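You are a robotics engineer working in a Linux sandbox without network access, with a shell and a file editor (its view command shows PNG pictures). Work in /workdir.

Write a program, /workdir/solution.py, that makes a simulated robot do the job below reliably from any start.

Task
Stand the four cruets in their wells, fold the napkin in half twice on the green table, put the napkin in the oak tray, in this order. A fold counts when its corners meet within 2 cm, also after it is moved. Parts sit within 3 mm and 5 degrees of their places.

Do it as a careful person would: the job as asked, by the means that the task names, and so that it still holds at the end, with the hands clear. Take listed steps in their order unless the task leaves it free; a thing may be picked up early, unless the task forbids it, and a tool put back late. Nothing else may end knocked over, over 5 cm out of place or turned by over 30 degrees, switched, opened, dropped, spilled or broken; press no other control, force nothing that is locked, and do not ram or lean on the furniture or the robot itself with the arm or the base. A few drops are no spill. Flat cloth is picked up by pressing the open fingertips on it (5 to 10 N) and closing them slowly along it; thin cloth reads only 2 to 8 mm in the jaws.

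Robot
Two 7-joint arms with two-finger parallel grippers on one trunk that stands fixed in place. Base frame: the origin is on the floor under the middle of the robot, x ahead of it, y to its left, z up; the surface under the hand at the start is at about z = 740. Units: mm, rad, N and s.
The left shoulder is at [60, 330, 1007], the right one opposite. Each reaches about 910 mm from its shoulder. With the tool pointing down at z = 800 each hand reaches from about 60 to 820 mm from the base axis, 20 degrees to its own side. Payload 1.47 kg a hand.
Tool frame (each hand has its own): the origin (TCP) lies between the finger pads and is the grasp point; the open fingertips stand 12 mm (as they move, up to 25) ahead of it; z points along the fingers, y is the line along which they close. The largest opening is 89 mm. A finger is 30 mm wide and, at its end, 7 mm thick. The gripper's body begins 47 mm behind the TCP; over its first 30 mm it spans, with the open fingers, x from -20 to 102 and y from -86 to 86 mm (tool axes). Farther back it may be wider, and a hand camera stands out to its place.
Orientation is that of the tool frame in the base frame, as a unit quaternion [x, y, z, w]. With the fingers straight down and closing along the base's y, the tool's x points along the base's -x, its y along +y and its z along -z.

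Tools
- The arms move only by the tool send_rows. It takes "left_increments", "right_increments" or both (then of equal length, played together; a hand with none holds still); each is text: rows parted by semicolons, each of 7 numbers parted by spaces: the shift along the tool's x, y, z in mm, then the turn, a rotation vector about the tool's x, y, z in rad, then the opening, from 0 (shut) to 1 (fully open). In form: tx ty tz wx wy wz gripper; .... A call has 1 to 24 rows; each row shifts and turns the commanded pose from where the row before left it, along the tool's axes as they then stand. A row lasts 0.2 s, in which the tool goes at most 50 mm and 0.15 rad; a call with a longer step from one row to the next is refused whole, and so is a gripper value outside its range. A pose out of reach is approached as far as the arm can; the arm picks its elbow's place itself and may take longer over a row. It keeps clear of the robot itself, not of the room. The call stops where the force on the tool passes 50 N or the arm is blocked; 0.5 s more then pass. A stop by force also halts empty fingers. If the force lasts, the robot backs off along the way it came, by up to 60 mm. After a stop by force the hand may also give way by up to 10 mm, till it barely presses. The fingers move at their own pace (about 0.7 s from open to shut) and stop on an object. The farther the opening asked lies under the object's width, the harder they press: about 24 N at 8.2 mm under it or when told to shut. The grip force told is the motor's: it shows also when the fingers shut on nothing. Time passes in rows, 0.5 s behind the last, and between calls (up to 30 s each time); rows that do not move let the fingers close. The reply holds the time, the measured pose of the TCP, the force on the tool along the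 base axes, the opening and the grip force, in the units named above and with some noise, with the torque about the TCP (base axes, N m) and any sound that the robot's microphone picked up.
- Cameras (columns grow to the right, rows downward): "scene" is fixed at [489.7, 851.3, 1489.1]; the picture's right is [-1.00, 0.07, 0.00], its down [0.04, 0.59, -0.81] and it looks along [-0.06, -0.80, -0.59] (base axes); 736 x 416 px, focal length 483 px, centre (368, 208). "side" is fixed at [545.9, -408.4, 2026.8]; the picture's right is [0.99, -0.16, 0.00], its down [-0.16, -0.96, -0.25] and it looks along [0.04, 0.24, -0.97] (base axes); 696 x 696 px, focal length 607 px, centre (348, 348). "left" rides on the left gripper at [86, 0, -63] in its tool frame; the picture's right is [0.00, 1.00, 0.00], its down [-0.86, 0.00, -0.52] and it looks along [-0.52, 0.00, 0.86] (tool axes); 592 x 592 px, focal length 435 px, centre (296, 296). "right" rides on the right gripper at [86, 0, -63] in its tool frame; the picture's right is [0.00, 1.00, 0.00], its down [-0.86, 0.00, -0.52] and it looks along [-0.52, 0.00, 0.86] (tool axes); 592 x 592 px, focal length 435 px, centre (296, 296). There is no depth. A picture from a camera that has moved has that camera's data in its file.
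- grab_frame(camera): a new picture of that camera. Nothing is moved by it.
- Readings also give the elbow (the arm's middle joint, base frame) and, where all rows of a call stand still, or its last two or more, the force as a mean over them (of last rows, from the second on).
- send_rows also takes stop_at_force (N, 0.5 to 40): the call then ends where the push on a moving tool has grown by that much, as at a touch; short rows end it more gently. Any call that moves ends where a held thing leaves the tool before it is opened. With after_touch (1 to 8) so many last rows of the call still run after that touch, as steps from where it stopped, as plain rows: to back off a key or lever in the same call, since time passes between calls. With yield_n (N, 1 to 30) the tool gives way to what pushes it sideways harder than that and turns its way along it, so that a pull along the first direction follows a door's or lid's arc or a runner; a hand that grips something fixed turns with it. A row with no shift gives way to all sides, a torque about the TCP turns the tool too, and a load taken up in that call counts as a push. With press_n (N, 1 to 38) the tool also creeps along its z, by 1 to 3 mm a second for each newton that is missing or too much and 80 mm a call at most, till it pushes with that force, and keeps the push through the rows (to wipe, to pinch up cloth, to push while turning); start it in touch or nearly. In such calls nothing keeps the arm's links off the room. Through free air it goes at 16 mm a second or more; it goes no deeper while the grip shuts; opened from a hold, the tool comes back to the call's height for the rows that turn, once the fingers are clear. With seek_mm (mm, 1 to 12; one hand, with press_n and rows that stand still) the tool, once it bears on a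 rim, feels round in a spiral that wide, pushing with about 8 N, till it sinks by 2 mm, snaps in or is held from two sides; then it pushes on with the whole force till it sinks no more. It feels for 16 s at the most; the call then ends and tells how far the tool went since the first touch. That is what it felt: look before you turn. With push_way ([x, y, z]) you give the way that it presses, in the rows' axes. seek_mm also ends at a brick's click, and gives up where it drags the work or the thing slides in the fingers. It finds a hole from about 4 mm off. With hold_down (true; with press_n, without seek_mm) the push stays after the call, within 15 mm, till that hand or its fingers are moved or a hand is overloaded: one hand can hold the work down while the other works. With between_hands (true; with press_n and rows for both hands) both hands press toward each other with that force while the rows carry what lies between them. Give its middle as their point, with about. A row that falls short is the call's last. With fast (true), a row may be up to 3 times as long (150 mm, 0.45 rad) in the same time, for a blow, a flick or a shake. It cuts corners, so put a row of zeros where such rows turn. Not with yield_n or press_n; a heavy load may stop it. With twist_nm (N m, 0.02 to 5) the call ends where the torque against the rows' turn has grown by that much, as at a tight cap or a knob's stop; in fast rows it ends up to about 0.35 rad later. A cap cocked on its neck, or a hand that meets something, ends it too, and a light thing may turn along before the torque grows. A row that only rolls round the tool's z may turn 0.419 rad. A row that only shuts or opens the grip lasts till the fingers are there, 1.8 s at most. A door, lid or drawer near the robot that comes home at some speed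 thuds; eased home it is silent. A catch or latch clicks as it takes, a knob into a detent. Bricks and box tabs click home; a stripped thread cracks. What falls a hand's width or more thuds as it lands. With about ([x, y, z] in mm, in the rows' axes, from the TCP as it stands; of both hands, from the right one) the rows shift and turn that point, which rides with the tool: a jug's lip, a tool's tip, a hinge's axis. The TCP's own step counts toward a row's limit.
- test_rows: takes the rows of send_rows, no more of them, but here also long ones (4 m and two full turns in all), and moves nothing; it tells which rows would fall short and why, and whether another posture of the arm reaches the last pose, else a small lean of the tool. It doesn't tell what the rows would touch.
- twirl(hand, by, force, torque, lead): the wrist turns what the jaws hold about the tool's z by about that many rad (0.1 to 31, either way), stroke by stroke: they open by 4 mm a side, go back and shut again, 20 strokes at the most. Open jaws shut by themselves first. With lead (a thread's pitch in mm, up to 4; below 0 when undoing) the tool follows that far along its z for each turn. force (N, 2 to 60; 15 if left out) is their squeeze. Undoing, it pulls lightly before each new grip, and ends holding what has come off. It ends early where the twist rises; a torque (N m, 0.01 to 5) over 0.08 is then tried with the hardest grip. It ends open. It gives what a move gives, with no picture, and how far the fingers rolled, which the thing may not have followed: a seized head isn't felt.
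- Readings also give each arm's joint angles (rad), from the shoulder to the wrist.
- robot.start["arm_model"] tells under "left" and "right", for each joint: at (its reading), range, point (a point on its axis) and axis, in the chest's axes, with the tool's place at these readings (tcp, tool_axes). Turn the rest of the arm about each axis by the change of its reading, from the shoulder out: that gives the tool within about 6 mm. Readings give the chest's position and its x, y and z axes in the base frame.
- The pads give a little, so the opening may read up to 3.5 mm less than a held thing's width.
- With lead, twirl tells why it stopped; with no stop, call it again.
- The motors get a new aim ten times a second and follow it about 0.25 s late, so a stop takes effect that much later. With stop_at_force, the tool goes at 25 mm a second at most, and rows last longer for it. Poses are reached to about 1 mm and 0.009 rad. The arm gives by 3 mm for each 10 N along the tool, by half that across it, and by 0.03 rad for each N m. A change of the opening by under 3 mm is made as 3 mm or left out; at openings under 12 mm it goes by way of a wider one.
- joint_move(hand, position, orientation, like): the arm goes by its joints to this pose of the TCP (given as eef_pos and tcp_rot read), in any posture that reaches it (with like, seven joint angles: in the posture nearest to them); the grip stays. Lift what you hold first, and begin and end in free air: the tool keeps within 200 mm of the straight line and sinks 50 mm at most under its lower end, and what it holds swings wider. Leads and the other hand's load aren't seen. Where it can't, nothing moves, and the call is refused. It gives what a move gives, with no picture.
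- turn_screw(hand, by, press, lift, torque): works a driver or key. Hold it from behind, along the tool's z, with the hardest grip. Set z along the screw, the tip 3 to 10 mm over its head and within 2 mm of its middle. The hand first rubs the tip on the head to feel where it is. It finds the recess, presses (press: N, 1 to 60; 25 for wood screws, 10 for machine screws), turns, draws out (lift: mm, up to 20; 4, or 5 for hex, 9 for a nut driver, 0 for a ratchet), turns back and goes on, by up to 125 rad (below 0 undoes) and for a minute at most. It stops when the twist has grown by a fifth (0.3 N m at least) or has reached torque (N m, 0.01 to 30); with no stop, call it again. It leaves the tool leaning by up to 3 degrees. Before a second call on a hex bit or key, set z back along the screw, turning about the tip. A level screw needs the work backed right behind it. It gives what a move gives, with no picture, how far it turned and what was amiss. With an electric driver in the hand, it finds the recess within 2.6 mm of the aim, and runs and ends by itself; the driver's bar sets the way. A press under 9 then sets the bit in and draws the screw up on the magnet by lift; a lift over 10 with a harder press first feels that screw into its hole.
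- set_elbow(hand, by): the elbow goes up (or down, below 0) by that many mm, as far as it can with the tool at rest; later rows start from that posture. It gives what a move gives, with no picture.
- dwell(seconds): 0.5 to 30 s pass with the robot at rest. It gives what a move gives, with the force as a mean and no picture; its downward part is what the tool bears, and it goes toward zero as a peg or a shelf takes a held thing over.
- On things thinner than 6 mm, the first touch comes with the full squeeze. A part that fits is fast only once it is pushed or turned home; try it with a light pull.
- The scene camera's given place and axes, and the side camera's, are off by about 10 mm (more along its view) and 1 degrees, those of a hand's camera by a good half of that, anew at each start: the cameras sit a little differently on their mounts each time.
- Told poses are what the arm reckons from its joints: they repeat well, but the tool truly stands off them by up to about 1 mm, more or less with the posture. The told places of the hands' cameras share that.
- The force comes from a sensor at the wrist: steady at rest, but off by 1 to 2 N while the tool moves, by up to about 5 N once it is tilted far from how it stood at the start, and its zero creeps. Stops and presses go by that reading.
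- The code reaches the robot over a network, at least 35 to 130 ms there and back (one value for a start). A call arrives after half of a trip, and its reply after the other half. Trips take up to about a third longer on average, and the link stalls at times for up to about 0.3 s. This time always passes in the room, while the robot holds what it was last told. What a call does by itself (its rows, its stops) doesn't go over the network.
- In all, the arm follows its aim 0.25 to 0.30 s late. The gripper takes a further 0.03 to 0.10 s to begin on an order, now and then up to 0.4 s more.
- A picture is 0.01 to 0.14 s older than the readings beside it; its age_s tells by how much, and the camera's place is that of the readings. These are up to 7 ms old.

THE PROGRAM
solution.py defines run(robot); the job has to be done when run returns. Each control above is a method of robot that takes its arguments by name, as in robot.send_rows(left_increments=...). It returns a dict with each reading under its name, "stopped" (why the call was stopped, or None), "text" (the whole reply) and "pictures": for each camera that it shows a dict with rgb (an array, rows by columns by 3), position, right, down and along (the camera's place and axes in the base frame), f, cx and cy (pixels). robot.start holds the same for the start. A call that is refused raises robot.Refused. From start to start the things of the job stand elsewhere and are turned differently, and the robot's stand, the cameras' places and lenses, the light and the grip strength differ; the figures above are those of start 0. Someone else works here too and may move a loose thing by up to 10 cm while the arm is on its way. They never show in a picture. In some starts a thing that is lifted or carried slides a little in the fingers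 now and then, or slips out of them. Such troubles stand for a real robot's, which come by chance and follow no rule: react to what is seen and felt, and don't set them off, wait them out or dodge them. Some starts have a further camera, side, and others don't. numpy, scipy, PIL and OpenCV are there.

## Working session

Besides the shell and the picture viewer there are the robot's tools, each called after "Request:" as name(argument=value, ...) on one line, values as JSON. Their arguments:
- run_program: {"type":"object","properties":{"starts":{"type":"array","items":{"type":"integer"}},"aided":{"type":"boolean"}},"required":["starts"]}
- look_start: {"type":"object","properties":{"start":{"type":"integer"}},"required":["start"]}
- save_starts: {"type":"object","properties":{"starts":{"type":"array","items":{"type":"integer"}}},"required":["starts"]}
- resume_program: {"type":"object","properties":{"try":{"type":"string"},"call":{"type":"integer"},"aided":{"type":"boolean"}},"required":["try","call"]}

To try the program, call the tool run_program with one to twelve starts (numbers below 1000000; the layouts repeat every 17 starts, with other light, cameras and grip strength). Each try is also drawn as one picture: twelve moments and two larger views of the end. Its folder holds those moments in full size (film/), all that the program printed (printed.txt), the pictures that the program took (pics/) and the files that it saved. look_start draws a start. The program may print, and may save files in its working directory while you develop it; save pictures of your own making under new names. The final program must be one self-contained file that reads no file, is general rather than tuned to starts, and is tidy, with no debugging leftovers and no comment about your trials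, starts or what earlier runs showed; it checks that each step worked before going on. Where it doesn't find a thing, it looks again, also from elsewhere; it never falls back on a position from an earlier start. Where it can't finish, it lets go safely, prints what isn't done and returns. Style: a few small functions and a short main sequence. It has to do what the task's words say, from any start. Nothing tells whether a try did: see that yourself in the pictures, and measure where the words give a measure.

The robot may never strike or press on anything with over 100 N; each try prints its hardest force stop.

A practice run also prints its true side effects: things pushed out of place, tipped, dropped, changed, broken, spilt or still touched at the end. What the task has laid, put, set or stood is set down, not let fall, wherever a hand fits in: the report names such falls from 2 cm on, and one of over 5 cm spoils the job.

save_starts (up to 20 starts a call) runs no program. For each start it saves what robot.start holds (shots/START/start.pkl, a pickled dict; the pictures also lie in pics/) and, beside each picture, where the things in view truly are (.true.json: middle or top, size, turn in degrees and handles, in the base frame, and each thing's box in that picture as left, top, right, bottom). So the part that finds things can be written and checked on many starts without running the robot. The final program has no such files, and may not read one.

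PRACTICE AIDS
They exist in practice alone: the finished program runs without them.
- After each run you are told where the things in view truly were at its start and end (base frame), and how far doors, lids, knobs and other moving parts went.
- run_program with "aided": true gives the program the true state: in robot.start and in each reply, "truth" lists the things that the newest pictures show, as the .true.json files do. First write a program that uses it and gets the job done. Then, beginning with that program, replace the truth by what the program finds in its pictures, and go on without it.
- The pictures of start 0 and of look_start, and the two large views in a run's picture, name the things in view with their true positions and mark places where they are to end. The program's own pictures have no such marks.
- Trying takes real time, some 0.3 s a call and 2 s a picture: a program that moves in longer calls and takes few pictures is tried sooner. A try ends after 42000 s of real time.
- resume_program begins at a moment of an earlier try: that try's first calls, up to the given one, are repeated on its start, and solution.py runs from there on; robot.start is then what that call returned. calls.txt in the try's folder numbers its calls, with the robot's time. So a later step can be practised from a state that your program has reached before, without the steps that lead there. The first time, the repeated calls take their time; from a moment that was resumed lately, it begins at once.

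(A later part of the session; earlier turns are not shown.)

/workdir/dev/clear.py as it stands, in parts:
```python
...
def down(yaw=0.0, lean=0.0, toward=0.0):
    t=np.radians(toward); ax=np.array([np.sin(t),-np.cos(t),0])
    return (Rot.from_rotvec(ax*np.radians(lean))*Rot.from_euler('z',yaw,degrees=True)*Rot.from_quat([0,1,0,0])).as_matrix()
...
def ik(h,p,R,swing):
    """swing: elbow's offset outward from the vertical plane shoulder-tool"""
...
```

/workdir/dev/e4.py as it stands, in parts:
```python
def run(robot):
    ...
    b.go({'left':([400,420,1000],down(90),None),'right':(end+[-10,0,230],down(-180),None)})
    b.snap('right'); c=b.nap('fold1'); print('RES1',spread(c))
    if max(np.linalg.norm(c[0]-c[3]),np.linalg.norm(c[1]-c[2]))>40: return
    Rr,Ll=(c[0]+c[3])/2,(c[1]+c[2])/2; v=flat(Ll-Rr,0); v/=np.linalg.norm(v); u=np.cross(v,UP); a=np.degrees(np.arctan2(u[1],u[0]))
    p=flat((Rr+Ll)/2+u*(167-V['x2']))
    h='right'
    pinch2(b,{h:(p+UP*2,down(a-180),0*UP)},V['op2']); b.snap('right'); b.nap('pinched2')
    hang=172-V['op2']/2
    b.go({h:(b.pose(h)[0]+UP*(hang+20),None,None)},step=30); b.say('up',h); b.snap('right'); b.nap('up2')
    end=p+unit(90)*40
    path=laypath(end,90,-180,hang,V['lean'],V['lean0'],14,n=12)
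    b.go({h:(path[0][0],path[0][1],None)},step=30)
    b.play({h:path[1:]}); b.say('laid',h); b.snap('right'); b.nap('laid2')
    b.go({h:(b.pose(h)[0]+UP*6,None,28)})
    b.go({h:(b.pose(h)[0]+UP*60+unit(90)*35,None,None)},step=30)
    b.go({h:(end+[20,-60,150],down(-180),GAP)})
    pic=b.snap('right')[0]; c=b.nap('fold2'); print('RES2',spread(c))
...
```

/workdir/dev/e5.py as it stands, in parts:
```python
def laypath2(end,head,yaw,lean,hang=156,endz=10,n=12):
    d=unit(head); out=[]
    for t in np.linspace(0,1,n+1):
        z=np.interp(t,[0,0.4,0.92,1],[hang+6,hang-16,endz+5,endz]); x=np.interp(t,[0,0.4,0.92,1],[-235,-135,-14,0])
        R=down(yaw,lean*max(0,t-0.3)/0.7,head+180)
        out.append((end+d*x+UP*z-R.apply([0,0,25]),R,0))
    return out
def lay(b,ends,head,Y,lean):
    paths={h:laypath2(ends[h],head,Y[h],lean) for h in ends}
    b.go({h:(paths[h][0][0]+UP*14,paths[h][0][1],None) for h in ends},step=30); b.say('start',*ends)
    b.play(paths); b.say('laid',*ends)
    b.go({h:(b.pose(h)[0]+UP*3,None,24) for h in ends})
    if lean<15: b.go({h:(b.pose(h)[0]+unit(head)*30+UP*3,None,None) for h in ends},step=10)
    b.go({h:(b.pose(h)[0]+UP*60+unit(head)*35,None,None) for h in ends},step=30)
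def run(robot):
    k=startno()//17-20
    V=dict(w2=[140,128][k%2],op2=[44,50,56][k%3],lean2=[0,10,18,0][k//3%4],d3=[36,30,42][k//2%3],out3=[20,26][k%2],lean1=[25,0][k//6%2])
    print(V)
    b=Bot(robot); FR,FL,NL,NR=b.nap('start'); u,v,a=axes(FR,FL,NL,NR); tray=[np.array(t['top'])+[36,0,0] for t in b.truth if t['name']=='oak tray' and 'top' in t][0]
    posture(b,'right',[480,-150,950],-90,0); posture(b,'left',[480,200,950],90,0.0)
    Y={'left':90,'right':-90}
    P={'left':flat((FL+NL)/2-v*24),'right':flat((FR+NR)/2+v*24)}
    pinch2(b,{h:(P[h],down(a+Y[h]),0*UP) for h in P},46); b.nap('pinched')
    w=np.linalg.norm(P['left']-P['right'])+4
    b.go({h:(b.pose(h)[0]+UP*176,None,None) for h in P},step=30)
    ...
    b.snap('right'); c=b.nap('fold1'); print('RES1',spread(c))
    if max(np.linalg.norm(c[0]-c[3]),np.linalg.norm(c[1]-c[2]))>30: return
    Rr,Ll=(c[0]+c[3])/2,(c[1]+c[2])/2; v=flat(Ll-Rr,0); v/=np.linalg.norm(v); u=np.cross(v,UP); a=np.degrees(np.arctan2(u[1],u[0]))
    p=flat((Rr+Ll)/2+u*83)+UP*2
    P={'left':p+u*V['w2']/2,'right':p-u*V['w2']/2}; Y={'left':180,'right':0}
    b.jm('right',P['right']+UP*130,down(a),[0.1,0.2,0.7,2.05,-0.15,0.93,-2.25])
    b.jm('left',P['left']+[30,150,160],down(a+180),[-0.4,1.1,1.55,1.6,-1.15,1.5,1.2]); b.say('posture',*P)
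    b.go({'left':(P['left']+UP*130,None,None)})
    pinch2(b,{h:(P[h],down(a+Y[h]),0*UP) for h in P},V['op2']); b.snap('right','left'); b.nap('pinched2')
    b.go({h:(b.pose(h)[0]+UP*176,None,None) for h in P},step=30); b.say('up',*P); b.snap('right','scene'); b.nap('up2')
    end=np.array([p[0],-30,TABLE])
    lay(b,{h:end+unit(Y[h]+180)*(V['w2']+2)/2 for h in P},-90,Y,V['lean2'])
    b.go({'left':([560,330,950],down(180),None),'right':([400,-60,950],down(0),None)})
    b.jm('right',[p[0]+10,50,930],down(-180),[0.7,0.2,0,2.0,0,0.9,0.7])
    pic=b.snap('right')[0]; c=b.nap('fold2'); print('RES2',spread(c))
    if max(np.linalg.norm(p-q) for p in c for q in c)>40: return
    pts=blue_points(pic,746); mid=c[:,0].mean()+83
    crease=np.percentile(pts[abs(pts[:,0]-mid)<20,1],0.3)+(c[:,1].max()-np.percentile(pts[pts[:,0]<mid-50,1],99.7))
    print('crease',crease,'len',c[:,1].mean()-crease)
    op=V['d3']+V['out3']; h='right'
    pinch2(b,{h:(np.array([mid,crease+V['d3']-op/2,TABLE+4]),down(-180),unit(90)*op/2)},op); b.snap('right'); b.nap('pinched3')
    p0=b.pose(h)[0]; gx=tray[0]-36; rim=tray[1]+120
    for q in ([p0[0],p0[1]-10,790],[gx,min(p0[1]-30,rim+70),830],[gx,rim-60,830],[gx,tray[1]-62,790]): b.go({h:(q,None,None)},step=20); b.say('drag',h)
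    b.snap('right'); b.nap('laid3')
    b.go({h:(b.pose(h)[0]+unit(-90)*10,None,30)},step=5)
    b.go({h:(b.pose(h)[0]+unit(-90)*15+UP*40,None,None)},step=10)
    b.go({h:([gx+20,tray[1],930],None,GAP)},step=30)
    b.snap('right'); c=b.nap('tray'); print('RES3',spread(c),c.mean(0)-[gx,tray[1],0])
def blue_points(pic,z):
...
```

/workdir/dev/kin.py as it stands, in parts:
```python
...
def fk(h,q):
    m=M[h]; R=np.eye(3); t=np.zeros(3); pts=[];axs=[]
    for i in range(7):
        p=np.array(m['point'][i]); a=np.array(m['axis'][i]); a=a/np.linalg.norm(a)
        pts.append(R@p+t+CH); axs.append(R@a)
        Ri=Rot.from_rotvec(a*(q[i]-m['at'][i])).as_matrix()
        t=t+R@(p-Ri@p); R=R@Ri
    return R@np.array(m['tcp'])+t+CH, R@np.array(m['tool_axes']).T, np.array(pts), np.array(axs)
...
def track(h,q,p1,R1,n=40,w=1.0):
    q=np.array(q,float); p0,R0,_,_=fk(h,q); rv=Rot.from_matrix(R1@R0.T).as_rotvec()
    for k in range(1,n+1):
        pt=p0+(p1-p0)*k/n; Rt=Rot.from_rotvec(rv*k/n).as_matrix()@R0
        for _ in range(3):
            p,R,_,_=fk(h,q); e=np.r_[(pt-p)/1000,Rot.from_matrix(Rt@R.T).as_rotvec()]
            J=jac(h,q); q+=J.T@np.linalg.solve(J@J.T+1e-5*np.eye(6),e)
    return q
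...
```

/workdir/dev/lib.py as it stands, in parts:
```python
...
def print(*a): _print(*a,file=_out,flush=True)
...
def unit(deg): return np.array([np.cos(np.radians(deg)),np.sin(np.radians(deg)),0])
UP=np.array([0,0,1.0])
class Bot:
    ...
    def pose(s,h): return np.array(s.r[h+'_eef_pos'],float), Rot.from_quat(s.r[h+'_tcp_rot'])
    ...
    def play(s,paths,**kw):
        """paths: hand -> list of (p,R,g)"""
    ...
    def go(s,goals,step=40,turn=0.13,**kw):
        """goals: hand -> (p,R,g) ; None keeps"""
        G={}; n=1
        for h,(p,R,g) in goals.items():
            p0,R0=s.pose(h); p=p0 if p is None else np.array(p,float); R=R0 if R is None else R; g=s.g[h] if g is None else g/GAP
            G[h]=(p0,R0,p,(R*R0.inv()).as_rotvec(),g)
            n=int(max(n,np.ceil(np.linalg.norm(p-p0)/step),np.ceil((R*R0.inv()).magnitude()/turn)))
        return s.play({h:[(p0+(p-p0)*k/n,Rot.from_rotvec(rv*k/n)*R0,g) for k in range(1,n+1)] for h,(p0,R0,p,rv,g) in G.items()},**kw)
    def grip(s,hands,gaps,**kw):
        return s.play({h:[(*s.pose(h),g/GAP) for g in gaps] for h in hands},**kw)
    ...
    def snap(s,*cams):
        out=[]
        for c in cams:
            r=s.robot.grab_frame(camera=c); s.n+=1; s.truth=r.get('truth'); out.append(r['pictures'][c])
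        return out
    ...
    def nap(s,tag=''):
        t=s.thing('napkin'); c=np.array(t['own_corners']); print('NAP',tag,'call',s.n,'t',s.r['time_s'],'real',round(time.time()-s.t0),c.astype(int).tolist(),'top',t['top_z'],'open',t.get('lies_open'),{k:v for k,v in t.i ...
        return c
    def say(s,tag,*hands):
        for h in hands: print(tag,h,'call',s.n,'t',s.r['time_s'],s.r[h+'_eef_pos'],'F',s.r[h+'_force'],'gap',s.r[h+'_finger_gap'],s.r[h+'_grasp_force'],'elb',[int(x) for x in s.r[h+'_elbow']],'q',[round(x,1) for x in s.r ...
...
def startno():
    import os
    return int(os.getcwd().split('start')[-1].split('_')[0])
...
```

View /workdir/v/a.png

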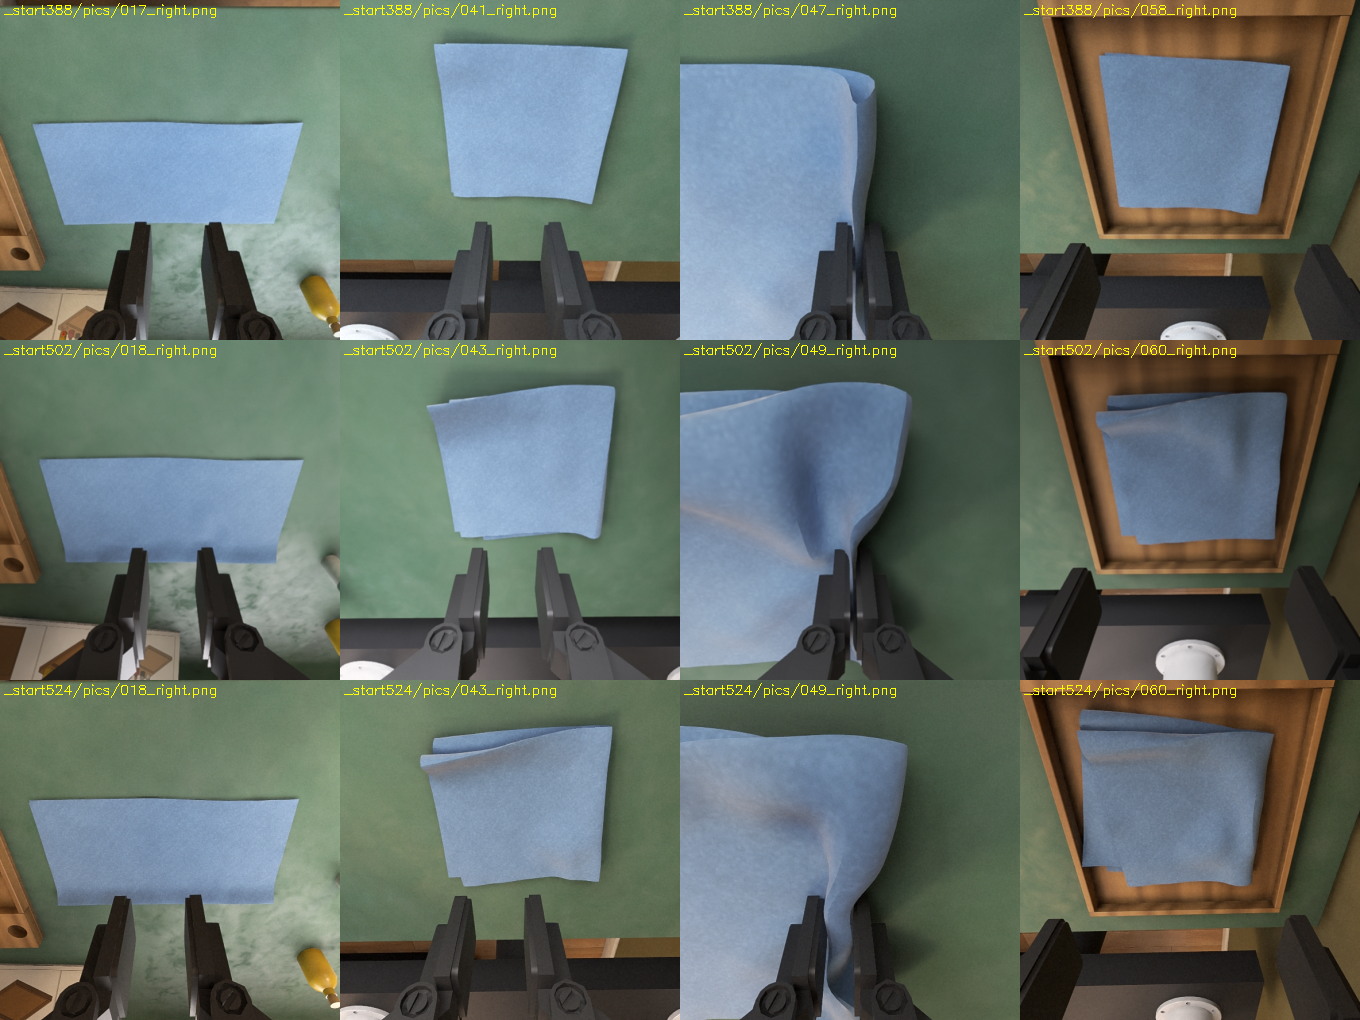

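```bash
cd /workdir; python - <<'E'
s=open('dev/e5.py').read()
s=s.replace("k=startno()//17-20","k=startno()//17-40")
s=s.replace("V=dict(w2=[140,128][k%2],op2=[44,50,56][k%3],lean2=[0,10,18,0][k//3%4],d3=[36,30,42][k//2%3],out3=[20,26][k%2],lean1=[25,0][k//6%2])",
"V=dict(w2=136,force=[10,15,22][k%3],op2=[44,56][k//3%2],double=k//6%2,lean2=[0,15][k%2],d3=[30,24][k//2%2],out3=20,lean1=25)")
s=s.replace("V['op2']); b.snap('right','left'); b.nap('pinched2')",
"""V['op2'],force=V['force']); b.snap('right'); b.nap('pinched2')
    if V['double']:
        b.go({h:(b.pose(h)[0]+UP*25,None,None) for h in P}); b.go({h:(b.pose(h)[0]-UP*21,None,None) for h in P})
        b.grip(P,[40]); b.play({h:[(*b.pose(h),40/GAP)]*2 for h in P},press_n=V['force'])
        b.play({h:[(*b.pose(h),g/GAP) for g in np.linspace(32,0,5)] for h in P},press_n=V['force']); b.say('closed',*P); b.nap('pinched2b')
    b.snap('right')""")
s=s.replace("def lay(b,ends,head,Y,lean):\n    paths={h:laypath2(ends[h],head,Y[h],lean) for h in ends}","def lay(b,ends,head,Y,lean,hang=156):\n    paths={h:laypath2(ends[h],head,Y[h],lean,hang) for h in ends}")
s=s.replace("-90,Y,V['lean2'])","-90,Y,V['lean2'],145 if V['double'] else 156)")
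s=s.replace("b.snap('right','scene'); b.nap('up2')","b.snap('right'); b.nap('up2')")
s=s.replace("unit(90)*op/2)},op);","unit(90)*op/2)},op,force=V['force']);")
open('dev/e6.py','w').write(s)
E
cat dev/lib.py dev/e6.py > solution.py; python -m py_compile solution.py; python -c "
print([ (40+k)*17+[8,9,14,2][k%4] for k in range(12)])"
cat > tools/res.sh <<'E'
#!/bin/bash
for d in $(ls -d runs/$1_* | sort -t t -k3 -n); do echo "== ${d#*start} $(head -1 $d/log.txt | tr -d "'{}:,")"; grep -E "RES|  #" $d/log.txt | cut -c1-150 | tr '\n' ';'; grep -E "^closed" $d/log.txt | awk 'NR>2{for(i=1;i<=NF;i++) if($i=="gap") printf " %s %s/%s",substr($2,1,1),$(i+1),$(i+2)} END{print ""}'; done
E
chmod +x tools/res.sh
```

```text
[688, 706, 728, 733, 756, 774, 796, 801, 824, 842, 864, 869]
```

Request:
run_program(starts=[688,706,728,733,756,774,796,801,824,842,864,869], aided=true)

```text
start 688: the program ran to its end; ended at 71 s after 32 calls; force stops 0; side effects: none; picture: runs/009_start688/film.png
truly, at the start (base frame, mm): salt shaker middle [315.0, 330.0, 771.0], turned -113.0 degrees; pepper shaker middle [484.0, 406.0, 773.0], turned 5.0 degrees; vinegar cruet middle [437.0, 273.0, 785.0], turned 61.0 degrees; oil cruet middle [549.0, 379.0, 785.0], turned -164.0 degrees; napkin middle [428.0, 4.0, 741.0], its own corners [[613.0, -146.0, 741.0], [577.0, 188.0, 741.0], [243.0, 152.0, 741.0], [275.0, -177.0, 741.0]], 100% lying open; green table top [595.0, -33.0, 740.0], turned 90.0 degrees; oak tray top [374.0, -330.0, 748.0], turned 90.0 degrees; oak tray middle [410.0, -330.0, 752.0], turned -90.0 degrees; tray leaflet middle [802.0, -276.0, 873.0], turned -79.0 degrees
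truly, at the end (base frame, mm): salt shaker middle [315.0, 330.0, 771.0], turned -113.0 degrees; pepper shaker middle [484.0, 406.0, 773.0], turned 5.0 degrees; vinegar cruet middle [437.0, 273.0, 785.0], turned 61.0 degrees; oil cruet middle [549.0, 379.0, 785.0], turned -164.0 degrees; napkin middle [515.0, 49.0, 747.0], its own corners [[532.0, 107.0, 741.0], [508.0, 167.0, 741.0], [418.0, 122.0, 741.0], [422.0, 114.0, 741.0]], 29% lying open; green table top [595.0, -33.0, 740.0], turned 90.0 degrees; oak tray top [374.0, -330.0, 748.0], turned 90.0 degrees; oak tray middle [410.0, -330.0, 752.0], turned -90.0 degrees; tray leaflet middle [802.0, -276.0, 873.0], turned -79.0 degrees

start 706: the program ran to its end; ended at 66 s after 31 calls; force stops 0; side effects: none; picture: runs/009_start706/film.png
truly, at the start (base frame, mm): salt shaker middle [593.0, 268.0, 771.0], turned 111.0 degrees; pepper shaker middle [343.0, 316.0, 773.0], turned -168.0 degrees; vinegar cruet middle [490.0, 387.0, 785.0], turned 0.0 degrees; oil cruet middle [766.0, 340.0, 785.0], turned -51.0 degrees; napkin middle [447.0, 63.0, 741.0], its own corners [[642.0, -75.0, 741.0], [583.0, 256.0, 741.0], [254.0, 198.0, 741.0], [307.0, -129.0, 741.0]], 100% lying open; green table top [645.0, -33.0, 740.0], turned 90.0 degrees; oak tray top [424.0, -330.0, 748.0], turned 90.0 degrees; oak tray middle [460.0, -330.0, 752.0], turned -90.0 degrees
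truly, at the end (base frame, mm): salt shaker middle [593.0, 268.0, 771.0], turned 111.0 degrees; pepper shaker middle [343.0, 316.0, 773.0], turned -168.0 degrees; vinegar cruet middle [490.0, 387.0, 785.0], turned 0.0 degrees; oil cruet middle [766.0, 340.0, 785.0], turned -51.0 degrees; napkin middle [515.0, 48.0, 747.0], its own corners [[534.0, 125.0, 741.0], [503.0, 164.0, 741.0], [418.0, 120.0, 741.0], [423.0, 113.0, 741.0]], 29% lying open; green table top [645.0, -33.0, 740.0], turned 90.0 degrees; oak tray top [424.0, -330.0, 748.0], turned 90.0 degrees; oak tray middle [460.0, -330.0, 752.0], turned -90.0 degrees; tray leaflet middle [850.0, -193.0, 873.0], turned -98.0 degrees

start 728: the program ran to its end; ended at 69 s after 32 calls; force stops 0; side effects: none; picture: runs/009_start728/film.png
truly, at the start (base frame, mm): salt shaker middle [550.0, 281.0, 771.0], turned -129.0 degrees; pepper shaker middle [653.0, 342.0, 773.0], turned 91.0 degrees; vinegar cruet middle [408.0, 330.0, 785.0], turned 123.0 degrees; oil cruet middle [737.0, 279.0, 785.0], turned -90.0 degrees; napkin middle [521.0, 6.0, 741.0], its own corners [[701.0, -150.0, 741.0], [675.0, 186.0, 741.0], [341.0, 160.0, 741.0], [363.0, -171.0, 741.0]], 100% lying open; green table top [695.0, -33.0, 740.0], turned 90.0 degrees; oak tray top [474.0, -330.0, 748.0], turned 90.0 degrees; oak tray middle [510.0, -330.0, 752.0], turned -90.0 degrees
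truly, at the end (base frame, mm): salt shaker middle [550.0, 281.0, 771.0], turned -129.0 degrees; pepper shaker middle [653.0, 342.0, 773.0], turned 91.0 degrees; vinegar cruet middle [408.0, 330.0, 785.0], turned 123.0 degrees; oil cruet middle [737.0, 279.0, 785.0], turned -90.0 degrees; napkin middle [515.0, 47.0, 746.0], its own corners [[482.0, 138.0, 741.0], [503.0, 164.0, 741.0], [418.0, 123.0, 741.0], [433.0, 120.0, 741.0]], 30% lying open; green table top [695.0, -33.0, 740.0], turned 90.0 degrees; oak tray top [474.0, -330.0, 748.0], turned 90.0 degrees; oak tray middle [510.0, -330.0, 752.0], turned -90.0 degrees

start 733: the program ran to its end; ended at 68 s after 31 calls; force stops 0; side effects: none; picture: runs/009_start733/film.png
truly, at the start (base frame, mm): salt shaker middle [296.0, 328.0, 771.0], turned -48.0 degrees; pepper shaker middle [296.0, 390.0, 773.0], turned -177.0 degrees; vinegar cruet middle [480.0, 376.0, 785.0], turned 64.0 degrees; oil cruet middle [706.0, 302.0, 785.0], turned 84.0 degrees; napkin middle [445.0, 82.0, 741.0], its own corners [[636.0, -60.0, 741.0], [586.0, 273.0, 741.0], [254.0, 222.0, 741.0], [300.0, -105.0, 741.0]], 100% lying open; green table top [595.0, 17.0, 740.0], turned 90.0 degrees; oak tray top [374.0, -280.0, 748.0], turned 90.0 degrees; oak tray middle [410.0, -280.0, 752.0], turned -90.0 degrees; tray leaflet middle [816.0, -183.0, 873.0], turned -99.0 degrees
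truly, at the end (base frame, mm): salt shaker middle [296.0, 328.0, 771.0], turned -48.0 degrees; pepper shaker middle [296.0, 390.0, 773.0], turned -177.0 degrees; vinegar cruet middle [480.0, 376.0, 785.0], turned 64.0 degrees; oil cruet middle [706.0, 302.0, 785.0], turned 84.0 degrees; napkin middle [514.0, 48.0, 746.0], its own corners [[489.0, 109.0, 741.0], [501.0, 162.0, 761.0], [415.0, 122.0, 741.0], [425.0, 113.0, 741.0]], 30% lying open; green table top [595.0, 17.0, 740.0], turned 90.0 degrees; oak tray top [374.0, -280.0, 748.0], turned 90.0 degrees; oak tray middle [410.0, -280.0, 752.0], turned -90.0 degrees; tray leaflet middle [816.0, -183.0, 873.0], turned -99.0 degrees

start 756: the program ran to its end; ended at 99 s after 46 calls; force stops 0; side effects: none; picture: runs/009_start756/film.png
truly, at the start (base frame, mm): salt shaker middle [315.0, 330.0, 771.0], turned -113.0 degrees; pepper shaker middle [484.0, 406.0, 773.0], turned 5.0 degrees; vinegar cruet middle [437.0, 273.0, 785.0], turned 61.0 degrees; oil cruet middle [549.0, 380.0, 785.0], turned -164.0 degrees; napkin middle [428.0, 4.0, 741.0], its own corners [[613.0, -146.0, 741.0], [577.0, 188.0, 741.0], [243.0, 152.0, 741.0], [275.0, -177.0, 741.0]], 100% lying open; green table top [595.0, -33.0, 740.0], turned 90.0 degrees; oak tray top [374.0, -330.0, 748.0], turned 90.0 degrees; oak tray middle [410.0, -330.0, 752.0], turned -90.0 degrees
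truly, at the end (base frame, mm): salt shaker middle [315.0, 330.0, 771.0], turned -113.0 degrees; pepper shaker middle [484.0, 406.0, 773.0], turned 5.0 degrees; vinegar cruet middle [437.0, 273.0, 785.0], turned 61.0 degrees; oil cruet middle [549.0, 380.0, 785.0], turned -164.0 degrees; napkin middle [366.0, -327.0, 751.0], its own corners [[290.0, -244.0, 749.0], [288.0, -243.0, 750.0], [284.0, -246.0, 751.0], [290.0, -247.0, 749.0]], 27% lying open; green table top [595.0, -33.0, 740.0], turned 90.0 degrees; oak tray top [374.0, -330.0, 748.0], turned 90.0 degrees; oak tray middle [410.0, -330.0, 752.0], turned -90.0 degrees; tray leaflet middle [802.0, -276.0, 873.0], turned -79.0 degrees

start 774: the program ran to its end; ended at 107 s after 31 calls; force stops 0; side effects: none; picture: runs/009_start774/film.png
truly, at the start (base frame, mm): salt shaker middle [593.0, 268.0, 771.0], turned 111.0 degrees; pepper shaker middle [343.0, 316.0, 773.0], turned -168.0 degrees; vinegar cruet middle [490.0, 387.0, 785.0], turned 0.0 degrees; oil cruet middle [766.0, 340.0, 785.0], turned -51.0 degrees; napkin middle [447.0, 63.0, 741.0], its own corners [[642.0, -75.0, 741.0], [583.0, 256.0, 741.0], [254.0, 198.0, 741.0], [307.0, -129.0, 741.0]], 100% lying open; green table top [645.0, -33.0, 740.0], turned 90.0 degrees; oak tray top [424.0, -330.0, 748.0], turned 90.0 degrees; oak tray middle [460.0, -330.0, 752.0], turned -90.0 degrees
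truly, at the end (base frame, mm): salt shaker middle [593.0, 268.0, 771.0], turned 111.0 degrees; pepper shaker middle [343.0, 316.0, 773.0], turned -168.0 degrees; vinegar cruet middle [490.0, 387.0, 785.0], turned 0.0 degrees; oil cruet middle [766.0, 340.0, 785.0], turned -51.0 degrees; napkin middle [504.0, 9.0, 744.0], its own corners [[430.0, -144.0, 741.0], [435.0, 161.0, 741.0], [433.0, 160.0, 741.0], [430.0, -133.0, 742.0]], 44% lying open; green table top [645.0, -33.0, 740.0], turned 90.0 degrees; oak tray top [424.0, -330.0, 748.0], turned 90.0 degrees; oak tray middle [460.0, -330.0, 752.0], turned -90.0 degrees; tray leaflet middle [850.0, -193.0, 873.0], turned -98.0 degrees

start 796: the program ran to its end; ended at 91 s after 37 calls; force stops 0; side effects: none; picture: runs/009_start796/film.png
truly, at the start (base frame, mm): salt shaker middle [550.0, 281.0, 771.0], turned -129.0 degrees; pepper shaker middle [653.0, 342.0, 773.0], turned 91.0 degrees; vinegar cruet middle [408.0, 330.0, 785.0], turned 124.0 degrees; oil cruet middle [737.0, 279.0, 785.0], turned -90.0 degrees; napkin middle [521.0, 6.0, 741.0], its own corners [[701.0, -150.0, 741.0], [675.0, 186.0, 741.0], [341.0, 160.0, 741.0], [363.0, -170.0, 741.0]], 100% lying open; green table top [695.0, -33.0, 740.0], turned 90.0 degrees; oak tray top [474.0, -330.0, 748.0], turned 90.0 degrees; oak tray middle [510.0, -330.0, 752.0], turned -90.0 degrees
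truly, at the end (base frame, mm): salt shaker middle [550.0, 281.0, 771.0], turned -129.0 degrees; pepper shaker middle [653.0, 342.0, 773.0], turned 91.0 degrees; vinegar cruet middle [408.0, 330.0, 785.0], turned 124.0 degrees; oil cruet middle [737.0, 279.0, 785.0], turned -90.0 degrees; napkin middle [509.0, 44.0, 746.0], its own corners [[481.0, 98.0, 741.0], [503.0, 168.0, 741.0], [406.0, 107.0, 741.0], [403.0, 94.0, 741.0]], 30% lying open; green table top [695.0, -33.0, 740.0], turned 90.0 degrees; oak tray top [474.0, -330.0, 748.0], turned 90.0 degrees; oak tray middle [510.0, -330.0, 752.0], turned -90.0 degrees

start 801: the program ran to its end; ended at 83 s after 36 calls; force stops 1, the hardest at 72 N; side effects: none; picture: runs/009_start801/film.png
truly, at the start (base frame, mm): salt shaker middle [296.0, 328.0, 771.0], turned -48.0 degrees; pepper shaker middle [296.0, 390.0, 773.0], turned -177.0 degrees; vinegar cruet middle [480.0, 376.0, 785.0], turned 64.0 degrees; oil cruet middle [706.0, 302.0, 785.0], turned 84.0 degrees; napkin middle [445.0, 82.0, 741.0], its own corners [[636.0, -60.0, 741.0], [586.0, 273.0, 741.0], [254.0, 222.0, 741.0], [300.0, -105.0, 741.0]], 100% lying open; green table top [595.0, 17.0, 740.0], turned 90.0 degrees; oak tray top [374.0, -280.0, 748.0], turned 90.0 degrees; oak tray middle [410.0, -280.0, 752.0], turned -90.0 degrees; tray leaflet middle [816.0, -183.0, 873.0], turned -99.0 degrees
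truly, at the end (base frame, mm): salt shaker middle [296.0, 328.0, 771.0], turned -48.0 degrees; pepper shaker middle [296.0, 390.0, 773.0], turned -177.0 degrees; vinegar cruet middle [480.0, 376.0, 785.0], turned 64.0 degrees; oil cruet middle [706.0, 302.0, 785.0], turned 84.0 degrees; napkin middle [514.0, 47.0, 747.0], its own corners [[480.0, 132.0, 741.0], [522.0, 161.0, 741.0], [414.0, 121.0, 741.0], [424.0, 115.0, 741.0]], 29% lying open; green table top [595.0, 17.0, 740.0], turned 90.0 degrees; oak tray middle [410.0, -280.0, 752.0], turned -90.0 degrees; tray leaflet middle [816.0, -183.0, 873.0], turned -99.0 degrees

start 824: the program ran to its end; ended at 82 s after 37 calls; force stops 1, the hardest at 56 N; side effects: none; picture: runs/009_start824/film.png
truly, at the start (base frame, mm): salt shaker middle [315.0, 330.0, 771.0], turned -113.0 degrees; pepper shaker middle [484.0, 406.0, 773.0], turned 5.0 degrees; vinegar cruet middle [437.0, 273.0, 785.0], turned 61.0 degrees; oil cruet middle [549.0, 379.0, 785.0], turned -164.0 degrees; napkin middle [428.0, 4.0, 741.0], its own corners [[613.0, -146.0, 741.0], [577.0, 188.0, 741.0], [243.0, 152.0, 741.0], [275.0, -177.0, 741.0]], 100% lying open; green table top [595.0, -33.0, 740.0], turned 90.0 degrees; oak tray top [374.0, -330.0, 748.0], turned 90.0 degrees; oak tray middle [410.0, -330.0, 752.0], turned -90.0 degrees
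truly, at the end (base frame, mm): salt shaker middle [315.0, 330.0, 771.0], turned -113.0 degrees; pepper shaker middle [484.0, 406.0, 773.0], turned 5.0 degrees; vinegar cruet middle [437.0, 273.0, 785.0], turned 61.0 degrees; oil cruet middle [549.0, 379.0, 785.0], turned -164.0 degrees; napkin middle [519.0, 50.0, 746.0], its own corners [[511.0, 80.0, 741.0], [528.0, 177.0, 741.0], [418.0, 123.0, 741.0], [421.0, 114.0, 741.0]], 31% lying open; green table top [595.0, -33.0, 740.0], turned 90.0 degrees; oak tray top [374.0, -330.0, 748.0], turned 90.0 degrees; oak tray middle [410.0, -330.0, 752.0], turned -90.0 degrees; tray leaflet middle [802.0, -276.0, 873.0], turned -79.0 degrees

start 842: the program ran to its end; ended at 97 s after 50 calls; force stops 0; side effects: none; picture: runs/009_start842/film.png
truly, at the start (base frame, mm): salt shaker middle [593.0, 268.0, 771.0], turned 111.0 degrees; pepper shaker middle [343.0, 316.0, 773.0], turned -168.0 degrees; vinegar cruet middle [490.0, 387.0, 785.0], turned 0.0 degrees; oil cruet middle [766.0, 340.0, 785.0], turned -51.0 degrees; napkin middle [447.0, 63.0, 741.0], its own corners [[642.0, -75.0, 741.0], [583.0, 256.0, 741.0], [254.0, 198.0, 741.0], [307.0, -129.0, 741.0]], 100% lying open; green table top [645.0, -33.0, 740.0], turned 90.0 degrees; oak tray top [424.0, -330.0, 748.0], turned 90.0 degrees; oak tray middle [460.0, -330.0, 752.0], turned -90.0 degrees; tray leaflet middle [850.0, -193.0, 873.0], turned -98.0 degrees
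truly, at the end (base frame, mm): salt shaker middle [593.0, 268.0, 771.0], turned 111.0 degrees; pepper shaker middle [343.0, 316.0, 773.0], turned -168.0 degrees; vinegar cruet middle [490.0, 387.0, 785.0], turned 0.0 degrees; oil cruet middle [766.0, 340.0, 785.0], turned -51.0 degrees; napkin middle [431.0, -333.0, 750.0], its own corners [[365.0, -240.0, 749.0], [363.0, -239.0, 750.0], [360.0, -247.0, 751.0], [362.0, -245.0, 749.0]], 26% lying open; green table top [645.0, -33.0, 740.0], turned 90.0 degrees; oak tray top [424.0, -330.0, 748.0], turned 90.0 degrees; oak tray middle [460.0, -330.0, 752.0], turned -90.0 degrees; tray leaflet middle [850.0, -193.0, 873.0], turned -98.0 degrees

start 864: the program ran to its end; ended at 115 s after 51 calls; force stops 0; side effects: none; picture: runs/009_start864/film.png
truly, at the start (base frame, mm): salt shaker middle [550.0, 281.0, 771.0], turned -129.0 degrees; pepper shaker middle [653.0, 342.0, 773.0], turned 91.0 degrees; vinegar cruet middle [408.0, 330.0, 785.0], turned 124.0 degrees; oil cruet middle [737.0, 279.0, 785.0], turned -90.0 degrees; napkin middle [521.0, 6.0, 741.0], its own corners [[701.0, -150.0, 741.0], [675.0, 186.0, 741.0], [341.0, 160.0, 741.0], [363.0, -170.0, 741.0]], 100% lying open; green table top [695.0, -33.0, 740.0], turned 90.0 degrees; oak tray top [474.0, -330.0, 748.0], turned 90.0 degrees; oak tray middle [510.0, -330.0, 752.0], turned -90.0 degrees
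truly, at the end (base frame, mm): salt shaker middle [550.0, 281.0, 771.0], turned -129.0 degrees; pepper shaker middle [653.0, 342.0, 773.0], turned 91.0 degrees; vinegar cruet middle [408.0, 330.0, 785.0], turned 124.0 degrees; oil cruet middle [737.0, 279.0, 785.0], turned -90.0 degrees; napkin middle [475.0, -325.0, 751.0], its own corners [[399.0, -241.0, 749.0], [399.0, -241.0, 750.0], [393.0, -242.0, 750.0], [398.0, -246.0, 749.0]], 26% lying open; green table top [695.0, -33.0, 740.0], turned 90.0 degrees; oak tray top [474.0, -330.0, 748.0], turned 90.0 degrees; oak tray middle [510.0, -330.0, 752.0], turned -90.0 degrees; tray leaflet middle [841.0, -302.0, 873.0], turned -93.0 degrees

start 869: the program ran to its end; ended at 102 s after 50 calls; force stops 1, the hardest at 73 N; side effects: none; picture: runs/009_start869/film.png
truly, at the start (base frame, mm): salt shaker middle [296.0, 328.0, 771.0], turned -48.0 degrees; pepper shaker middle [296.0, 390.0, 773.0], turned -177.0 degrees; vinegar cruet middle [480.0, 376.0, 785.0], turned 64.0 degrees; oil cruet middle [706.0, 302.0, 785.0], turned 84.0 degrees; napkin middle [445.0, 82.0, 741.0], its own corners [[636.0, -60.0, 741.0], [586.0, 272.0, 741.0], [254.0, 222.0, 741.0], [300.0, -106.0, 741.0]], 100% lying open; green table top [595.0, 17.0, 740.0], turned 90.0 degrees; oak tray top [374.0, -280.0, 748.0], turned 90.0 degrees; oak tray middle [410.0, -280.0, 752.0], turned -90.0 degrees; tray leaflet middle [816.0, -183.0, 873.0], turned -99.0 degrees
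truly, at the end (base frame, mm): salt shaker middle [296.0, 328.0, 771.0], turned -48.0 degrees; pepper shaker middle [296.0, 390.0, 773.0], turned -177.0 degrees; vinegar cruet middle [480.0, 376.0, 785.0], turned 64.0 degrees; oil cruet middle [706.0, 302.0, 785.0], turned 84.0 degrees; napkin middle [375.0, -275.0, 751.0], its own corners [[299.0, -192.0, 750.0], [298.0, -190.0, 751.0], [297.0, -189.0, 752.0], [299.0, -193.0, 749.0]], 26% lying open; oak tray top [374.0, -280.0, 748.0], turned 90.0 degrees; oak tray middle [410.0, -280.0, 752.0], turned -90.0 degrees
```

```bash
cd /workdir; tools/res.sh 009
```

```text
== 688 w2 136 force 10 op2 44 double 0 lean2 0 d3 30 out3 20 lean1 25
RES1 pairs R 2 L 2 all 339;RES2 pairs R 110 L 101 all 115; l 4.3/4.3 r 2.0/27.7
== 706 w2 136 force 15 op2 44 double 0 lean2 15 d3 30 out3 20 lean1 25
RES1 pairs R 2 L 2 all 340;RES2 pairs R 112 L 96 all 116; l 4.5/3.8 r 5.9/3.3
== 728 w2 136 force 22 op2 44 double 0 lean2 0 d3 24 out3 20 lean1 25
RES1 pairs R 1 L 3 all 339;RES2 pairs R 52 L 94 all 94; l 5.3/3.5 r 6.0/3.7
== 733 w2 136 force 10 op2 56 double 0 lean2 15 d3 24 out3 20 lean1 25
RES1 pairs R 3 L 3 all 334;RES2 pairs R 64 L 97 all 97; l 2.4/27.0 r 6.0/3.4
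== 756 w2 136 force 15 op2 56 double 0 lean2 0 d3 30 out3 20 lean1 25
RES1 pairs R 2 L 2 all 340;RES2 pairs R 7 L 7 all 10;RES3 pairs R 3 L 5 all 7 [-86.   85.  749.8]; l 6.4/5.3 r 7.3/5.5 r 6.8/7.8
== 774 w2 136 force 22 op2 56 double 0 lean2 15 d3 30 out3 20 lean1 25
RES1 pairs R 2 L 2 all 339;  # 23 89.0 ['stopped in row 4 (left hand): the held thing left the tool; the commanded pose is now the measured one'];RES2 pairs R 11 L 2 all 305; l 91.6/4.8 r 91.6/5.6
== 796 w2 136 force 10 op2 44 double 1 lean2 0 d3 24 out3 20 lean1 25
RES1 pairs R 2 L 2 all 339;RES2 pairs R 78 L 115 all 124; l 3.5/4.7 r 2.4/27.5 l 2.9/20.2 r 2.4/10.2
== 801 w2 136 force 15 op2 44 double 1 lean2 15 d3 24 out3 20 lean1 25
RES1 pairs R 1 L 1 all 334;  # 23 52.9 ['stopped in row 1 (right hand): the force on the tool passed its limit at 72 N (the readings are from after the stop); the commanded pose;RES2 pairs R 59 L 115 all 115; l 3.5/10.2 r 1.9/27.9 l 5.1/3.7 r 6.8/3.7
== 824 w2 136 force 22 op2 44 double 1 lean2 0 d3 30 out3 20 lean1 25
RES1 pairs R 2 L 2 all 339;  # 23 51.5 ['stopped in row 1 (left hand): the force on the tool passed its limit at 56 N (the readings are from after the stop); the commanded pose ;RES2 pairs R 96 L 123 all 124; l 3.6/8.6 r 2.7/8.3 l 4.4/4.3 r 6.7/4.6
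== 842 w2 136 force 10 op2 56 double 1 lean2 15 d3 30 out3 20 lean1 25
RES1 pairs R 1 L 2 all 339;RES2 pairs R 10 L 3 all 11;RES3 pairs R 6 L 9 all 9 [-61.5  87.2 749.8]; l 2.8/28.4 r 5.6/2.4 l 8.8/3.1 r 4.3/22.4 r 7.1/8.5
== 864 w2 136 force 15 op2 56 double 1 lean2 0 d3 24 out3 20 lean1 25
RES1 pairs R 3 L 3 all 341;RES2 pairs R 8 L 9 all 10;RES3 pairs R 5 L 6 all 6 [-76.8  87.5 749.5]; l 4.8/6.0 r 4.0/27.6 l 5.5/3.8 r 6.5/5.5 r 4.0/28.0
== 869 w2 136 force 22 op2 56 double 1 lean2 15 d3 24 out3 20 lean1 25
RES1 pairs R 1 L 4 all 336;  # 23 56.2 ['stopped in row 1 (right hand): the force on the tool passed its limit at 73 N (the readings are from after the stop); the commanded pose;RES2 pairs R 5 L 2 all 9;  # 48 100.0 ['the right forearm leant on something, up to 15 N'];  # 49 101.8 ['the right forearm leant on something, up to 34 N', 'stopped in row 3 (right hand): the arm was blocked; the commanded pose is now the m;RES3 pairs R 1 L 2 all 5 [-75.8  89.  750.5]; l 6.0/8.4 r 2.4/23.3 l 3.1/23.5 r 5.5/3.6 r 4.3/22.8
```

```bash
cd /workdir; grep -E "^(drag|posture)|  #" runs/009_start869/log.txt | cut -c1-220; grep -E "^(drag)" runs/009_start864/log.txt | cut -c1-220; grep -E "^(pressed|closed|up|laid|start)" runs/009_start864/log.txt | sed -n '9,22p'| cut -c1-200; for s in 706 728 733; do grep -E "^up right" runs/009_start$s/log.txt | cut -c1-120;  grep -E "NAP pinched2" runs/009_start$s/log.txt | cut -c1-160; done; python - <<'E'
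import cv2,glob
print(sorted(glob.glob('/workdir/runs/009_start869/film/*')))
E
```

```text
posture left call 15 t 40.0 [600.4, 158.7, 902.3] F [0.4, -0.2, -0.2] gap 24.0 0.1 elb [294, 454, 1143] q [-0.7, 1.1, 1.5, 1.7, -1.1, 1.5, 0.9]
posture right call 15 t 40.0 [434.4, 8.8, 872.2] F [0.1, -0.3, -0.4] gap 24.0 0.1 elb [175, -282, 1277] q [0.1, 0.3, 0.6, 2.0, -0.2, 0.9, -2.2]
  # 23 56.2 ['stopped in row 1 (right hand): the force on the tool passed its limit at 73 N (the readings are from after the stop); the commanded pose is now the measured one']
drag right call 42 t 90.9 [499.2, -37.6, 775.3] F [0.0, 0.0, -0.2] gap 3.6 22.6 elb [210, -230, 1244] q [0.6, 0.5, 0.0, 2.0, -0.0, 0.7, 0.6]
drag right call 43 t 93.3 [373.2, -88.9, 829.5] F [0.2, 0.1, 0.0] gap 3.6 23.3 elb [99, -299, 1300] q [0.6, -0.0, 0.0, 2.5, -0.0, 0.7, 0.7]
drag right call 44 t 95.3 [373.4, -220.0, 829.9] F [0.1, 0.5, -0.3] gap 3.6 22.6 elb [52, -341, 1304] q [0.5, -0.2, -0.1, 2.7, -0.1, 0.6, 0.4]
drag right call 45 t 97.3 [372.8, -342.1, 790.1] F [0.2, 0.1, -0.1] gap 3.6 22.7 elb [69, -346, 1303] q [0.3, -0.2, -0.3, 2.8, -0.1, 0.5, 0.1]
  # 48 100.0 ['the right forearm leant on something, up to 15 N']
  # 49 101.8 ['the right forearm leant on something, up to 34 N', 'stopped in row 3 (right hand): the arm was blocked; the commanded pose is now the measured one']
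drag right call 43 t 104.3 [498.4, -35.2, 779.5] F [0.1, 0.1, 0.0] gap 3.6 27.7 elb [208, -231, 1246] q [0.6, 0.5, 0.0, 2.0, 0.0, 0.7, 0.6]
drag right call 44 t 106.3 [474.0, -140.2, 830.1] F [0.1, -0.1, -0.3] gap 3.6 27.9 elb [148, -287, 1288] q [0.5, 0.2, -0.0, 2.3, 0.0, 0.7, 0.4]
drag right call 45 t 108.4 [474.8, -269.5, 830.7] F [0.2, 0.0, 0.2] gap 3.6 27.8 elb [128, -317, 1297] q [0.3, 0.1, -0.2, 2.4, 0.0, 0.7, 0.1]
drag right call 46 t 110.4 [475.2, -392.3, 790.2] F [0.2, 0.1, 0.0] gap 3.6 27.7 elb [158, -332, 1288] q [0.1, 0.2, -0.3, 2.4, 0.1, 0.6, -0.2]
pressed left call 19 t 51.2 [573.7, 4.4, 762.9] F [-1.7, 1.7, 13.4] gap 56.9 2.9 elb [347, 357, 1081] q [-0.3, 1.3, 1.3, 1.5, -1.2, 1.3, 1.2]
pressed right call 19 t 51.2 [439.1, 8.4, 762.9] F [-0.3, 0.1, 13.8] gap 56.9 3.8 elb [233, -263, 1239] q [0.2, 0.5, 0.5, 2.1, -0.4, 0.6, -2.1]
closed left call 20 t 60.3 [574.7, 3.6, 766.1] F [-0.5, 1.5, 14.1] gap 4.8 6.0 elb [345, 354, 1084] q [-0.3, 1.2, 1.3, 1.5, -1.2, 1.3, 1.2]
closed right call 20 t 60.3 [439.3, 8.9, 766.5] F [0.5, 0.5, 14.1] gap 4.0 27.6 elb [230, -266, 1242] q [0.2, 0.5, 0.5, 2.1, -0.4, 0.6, -2.1]
closed left call 26 t 73.5 [575.6, 1.1, 766.2] F [1.1, 0.3, 14.7] gap 5.5 3.8 elb [346, 351, 1088] q [-0.2, 1.2, 1.2, 1.5, -1.2, 1.3, 1.2]
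closed right call 26 t 73.5 [441.7, 10.1, 766.5] F [-0.2, -1.7, 14.6] gap 6.5 5.5 elb [233, -265, 1240] q [0.2, 0.5, 0.5, 2.1, -0.4, 0.7, -2.1]
up left call 28 t 75.5 [574.7, 2.7, 930.3] F [0.1, 0.5, -0.7] gap 5.5 3.3 elb [320, 341, 1152] q [-0.2, 1.0, 1.4, 1.4, -1.0, 1.5, 1.1]
up right call 28 t 75.5 [439.1, 7.6, 933.0] F [0.1, -0.4, -0.2] gap 5.5 3.5 elb [154, -288, 1285] q [0.1, 0.2, 0.7, 1.9, -0.1, 1.0, -2.3]
start left call 30 t 78.6 [574.4, 204.3, 929.8] F [0.2, 0.3, -0.2] gap 5.5 3.0 elb [255, 485, 1169] q [-0.9, 1.0, 1.6, 1.8, -1.0, 1.5, 0.9]
start right call 30 t 78.6 [436.6, 204.9, 930.6] F [0.1, 0.0, -0.2] gap 5.5 3.8 elb [237, -173, 1187] q [0.6, 0.8, 0.6, 1.2, -0.4, 1.3, -2.0]
laid left call 31 t 82.6 [573.7, -28.3, 774.7] F [0.2, 0.3, 0.4] gap 5.5 3.1 elb [346, 326, 1085] q [-0.2, 1.2, 1.2, 1.4, -1.2, 1.3, 1.2]
laid right call 31 t 82.6 [435.2, -29.8, 775.2] F [0.0, -0.1, 0.2] gap 6.0 3.4 elb [218, -287, 1255] q [0.1, 0.4, 0.6, 2.2, -0.4, 0.6, -2.2]
pressed right call 40 t 100.2 [499.5, -44.0, 764.5] F [-1.2, 1.3, 8.1] gap 44.9 1.4 elb [213, -230, 1242] q [0.6, 0.5, 0.0, 2.0, 0.0, 0.6, 0.6]
closed right call 41 t 103.0 [503.1, -25.2, 766.4] F [0.0, -3.4, 14.9] gap 4.0 28.0 elb [215, -223, 1237] q [0.6, 0.5, 0.0, 2.0, 0.0, 0.6, 0.6]
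up right call 23 t 50.8 [436.7, 8.8, 933.6] F [-0.2, -0.1, -0.2] gap 2.1 19.5 elb [151, -289, 1287] q [0.1, 0.2, 0.7, 2.
NAP pinched2 call 21 t 48.8 real 339 [[418, -141, 741], [430, 165, 741], [427, 160, 741], [418, -137, 741]] top 762.0 open 0.47 {}
up right call 23 t 51.0 [436.1, 5.9, 929.3] F [0.3, -0.1, 0.0] gap 2.0 27.6 elb [152, -289, 1286] q [0.1, 0.2, 0.7, 2.0,
NAP pinched2 call 21 t 49.0 real 366 [[410, -131, 741], [430, 160, 741], [427, 158, 741], [410, -128, 741]] top 762.0 open 0.45 {}
up right call 23 t 50.0 [436.4, 7.4, 937.0] F [0.6, 0.0, 0.0] gap 2.0 28.3 elb [150, -289, 1286] q [0.1, 0.2, 0.7, 1.9, 
NAP pinched2 call 21 t 48.1 real 368 [[423, -140, 741], [432, 158, 741], [429, 156, 741], [422, -137, 742]] top 764.0 open 0.45 {}
['/workdir/runs/009_start869/film/00_0s.png', '/workdir/runs/009_start869/film/01_6s.png', '/workdir/runs/009_start869/film/02_29s.png', '/workdir/runs/009_start869/film/03_35s.png', '/workdir/runs/009_start869/film/04_42s.png', '/workdir/runs/009_start869/film/05_53s.png', '/workdir/runs/009_start869/film/06_66s.png', '/workdir/runs/009_start869/film/07_74s.png', '/workdir/runs/009_start869/film/08_79s.png', '/workdir/runs/009_start869/film/09_85s.png', '/workdir/runs/009_start869/film/10_97s.png', '/workdir/runs/009_start869/film/11_102s.png']
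```

```bash
cd /workdir; python - <<'E'
s=open('dev/e5.py').read()
s=s.replace("k=startno()//17-20","k=startno()//17-60")
s=s.replace("V=dict(w2=[140,128][k%2],op2=[44,50,56][k%3],lean2=[0,10,18,0][k//3%4],d3=[36,30,42][k//2%3],out3=[20,26][k%2],lean1=[25,0][k//6%2])",
"V=dict(w2=136,force=[10,14][k//3%2],op2=[52,58,64][k%3],back=[4,9][k//6%2],lean2=[0,15][k%2],d3=[30,24][k//2%2],out3=20,lean1=25)")
s=s.replace("V['op2']); b.snap('right','left'); b.nap('pinched2')","V['op2'],force=V['force']); firm(b,P,V['back']); b.snap('right'); b.nap('pinched2')")
s=s.replace("b.snap('right','scene'); b.nap('up2')","b.snap('right'); b.nap('up2')")
s=s.replace("unit(90)*op/2)},op);","unit(90)*op/2)},op,force=V['force']); firm(b,[h],V['back']);")
s=s.replace("[0.7,0.2,0,2.0,0,0.9,0.7]","[1.9,0.45,-1.3,1.95,0.35,1.0,0.45]")
s=s.replace("b.snap('right'); c=b.nap('tray')","b.say('drag',h); b.snap('right'); c=b.nap('tray')")
s+='''
def firm(b,hands,back):
    for i in range(4):
        weak=[h for h in hands if b.r[h+'_grasp_force']<15]
        if not weak: return
        b.play({h:[(*b.pose(h),g/GAP) for g in (b.r[h+'_finger_gap']+back,0,0)] for h in weak}); b.say('closed',*weak)
'''
open('dev/e7.py','w').write(s)
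E
cat dev/lib.py dev/e7.py > solution.py; python -m py_compile solution.py; python -c "
print([ (60+k)*17+[8,9,14,2][k%4] for k in range(12)])"; cd dev; python - <<'E'
from clear import *
for sw in (-40,-80,-120):
    q,e=ik('right',np.array([510,50,930.]),down(-180),sw); print(sw,q,fk('right',q)[2][3].round())
    for p in ([500,-30,766],[374,-90,830],[374,-342,790],[394,-280,930]):
        q=track('right',q,np.array(p,float),down(-180)); P=fk('right',q); print('   ',p,q,P[2][3].round(),(P[2][3]-P[3][3]*120).round())
E
```

```text
[1028, 1046, 1068, 1073, 1096, 1114, 1136, 1141, 1164, 1182, 1204, 1209]
-40 [ 1.06  0.47 -0.45  1.57  0.21  1.15  0.57] [ 165. -189. 1247.]
    [500, -30, 766] [ 0.98  0.55 -0.4   1.98  0.33  0.68  0.37] [ 184. -181. 1232.] [ 254. -275. 1257.]
    [374, -90, 830] [ 1.17 -0.01 -0.52  2.5  -0.01  0.66  0.66] [ 100. -302. 1301.] [ 173. -398. 1300.]
    [374, -342, 790] [ 0.8  -0.21 -0.9   2.79 -0.35  0.51  0.21] [  68. -380. 1300.] [  57. -498. 1280.]
    [394, -280, 930] [ 0.81 -0.5  -0.61  2.54 -0.32  1.05  0.42] [  10. -425. 1285.] [  40. -537. 1252.]
-80 [ 1.33  0.57 -0.82  1.56  0.44  1.2   0.43] [ 142. -156. 1234.]
    [500, -30, 766] [ 1.26  0.65 -0.72  1.95  0.61  0.76  0.19] [ 156. -141. 1216.] [ 223. -228. 1264.]
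    [374, -90, 830] [ 1.77 -0.03 -1.11  2.5  -0.04  0.66  0.68] [ 103. -307. 1300.] [ 176. -402. 1297.]
    [374, -342, 790] [ 1.14 -0.4  -1.3   2.76 -0.7   0.61  0.47] [  64. -442. 1283.] [  49. -553. 1238.]
    [394, -280, 930] [ 1.1  -0.64 -0.86  2.52 -0.52  1.13  0.59] [  28. -479. 1263.] [  65. -579. 1209.]
-120 [ 1.5   0.73 -1.12  1.54  0.67  1.3   0.3 ] [ 121. -121. 1210.]
    [500, -30, 766] [ 1.47  0.82 -0.98  1.93  0.88  0.9   0.03] [ 127. -102. 1186.] [ 186. -177. 1259.]
    [374, -90, 830] [ 2.24  0.48 -1.58  2.46  0.68  0.82  0.15] [  18. -192. 1267.] [  83. -277. 1322.]
    [374, -342, 790] [ 2.04  0.3  -1.98  2.78  0.54  0.55 -0.43] [  73. -249. 1293.] [  78. -364. 1326.]
    [394, -280, 930] [ 2.29  0.67 -2.25  2.52  0.56  1.15 -0.33] [ -13. -185. 1257.] [ -21. -290. 1315.]
```

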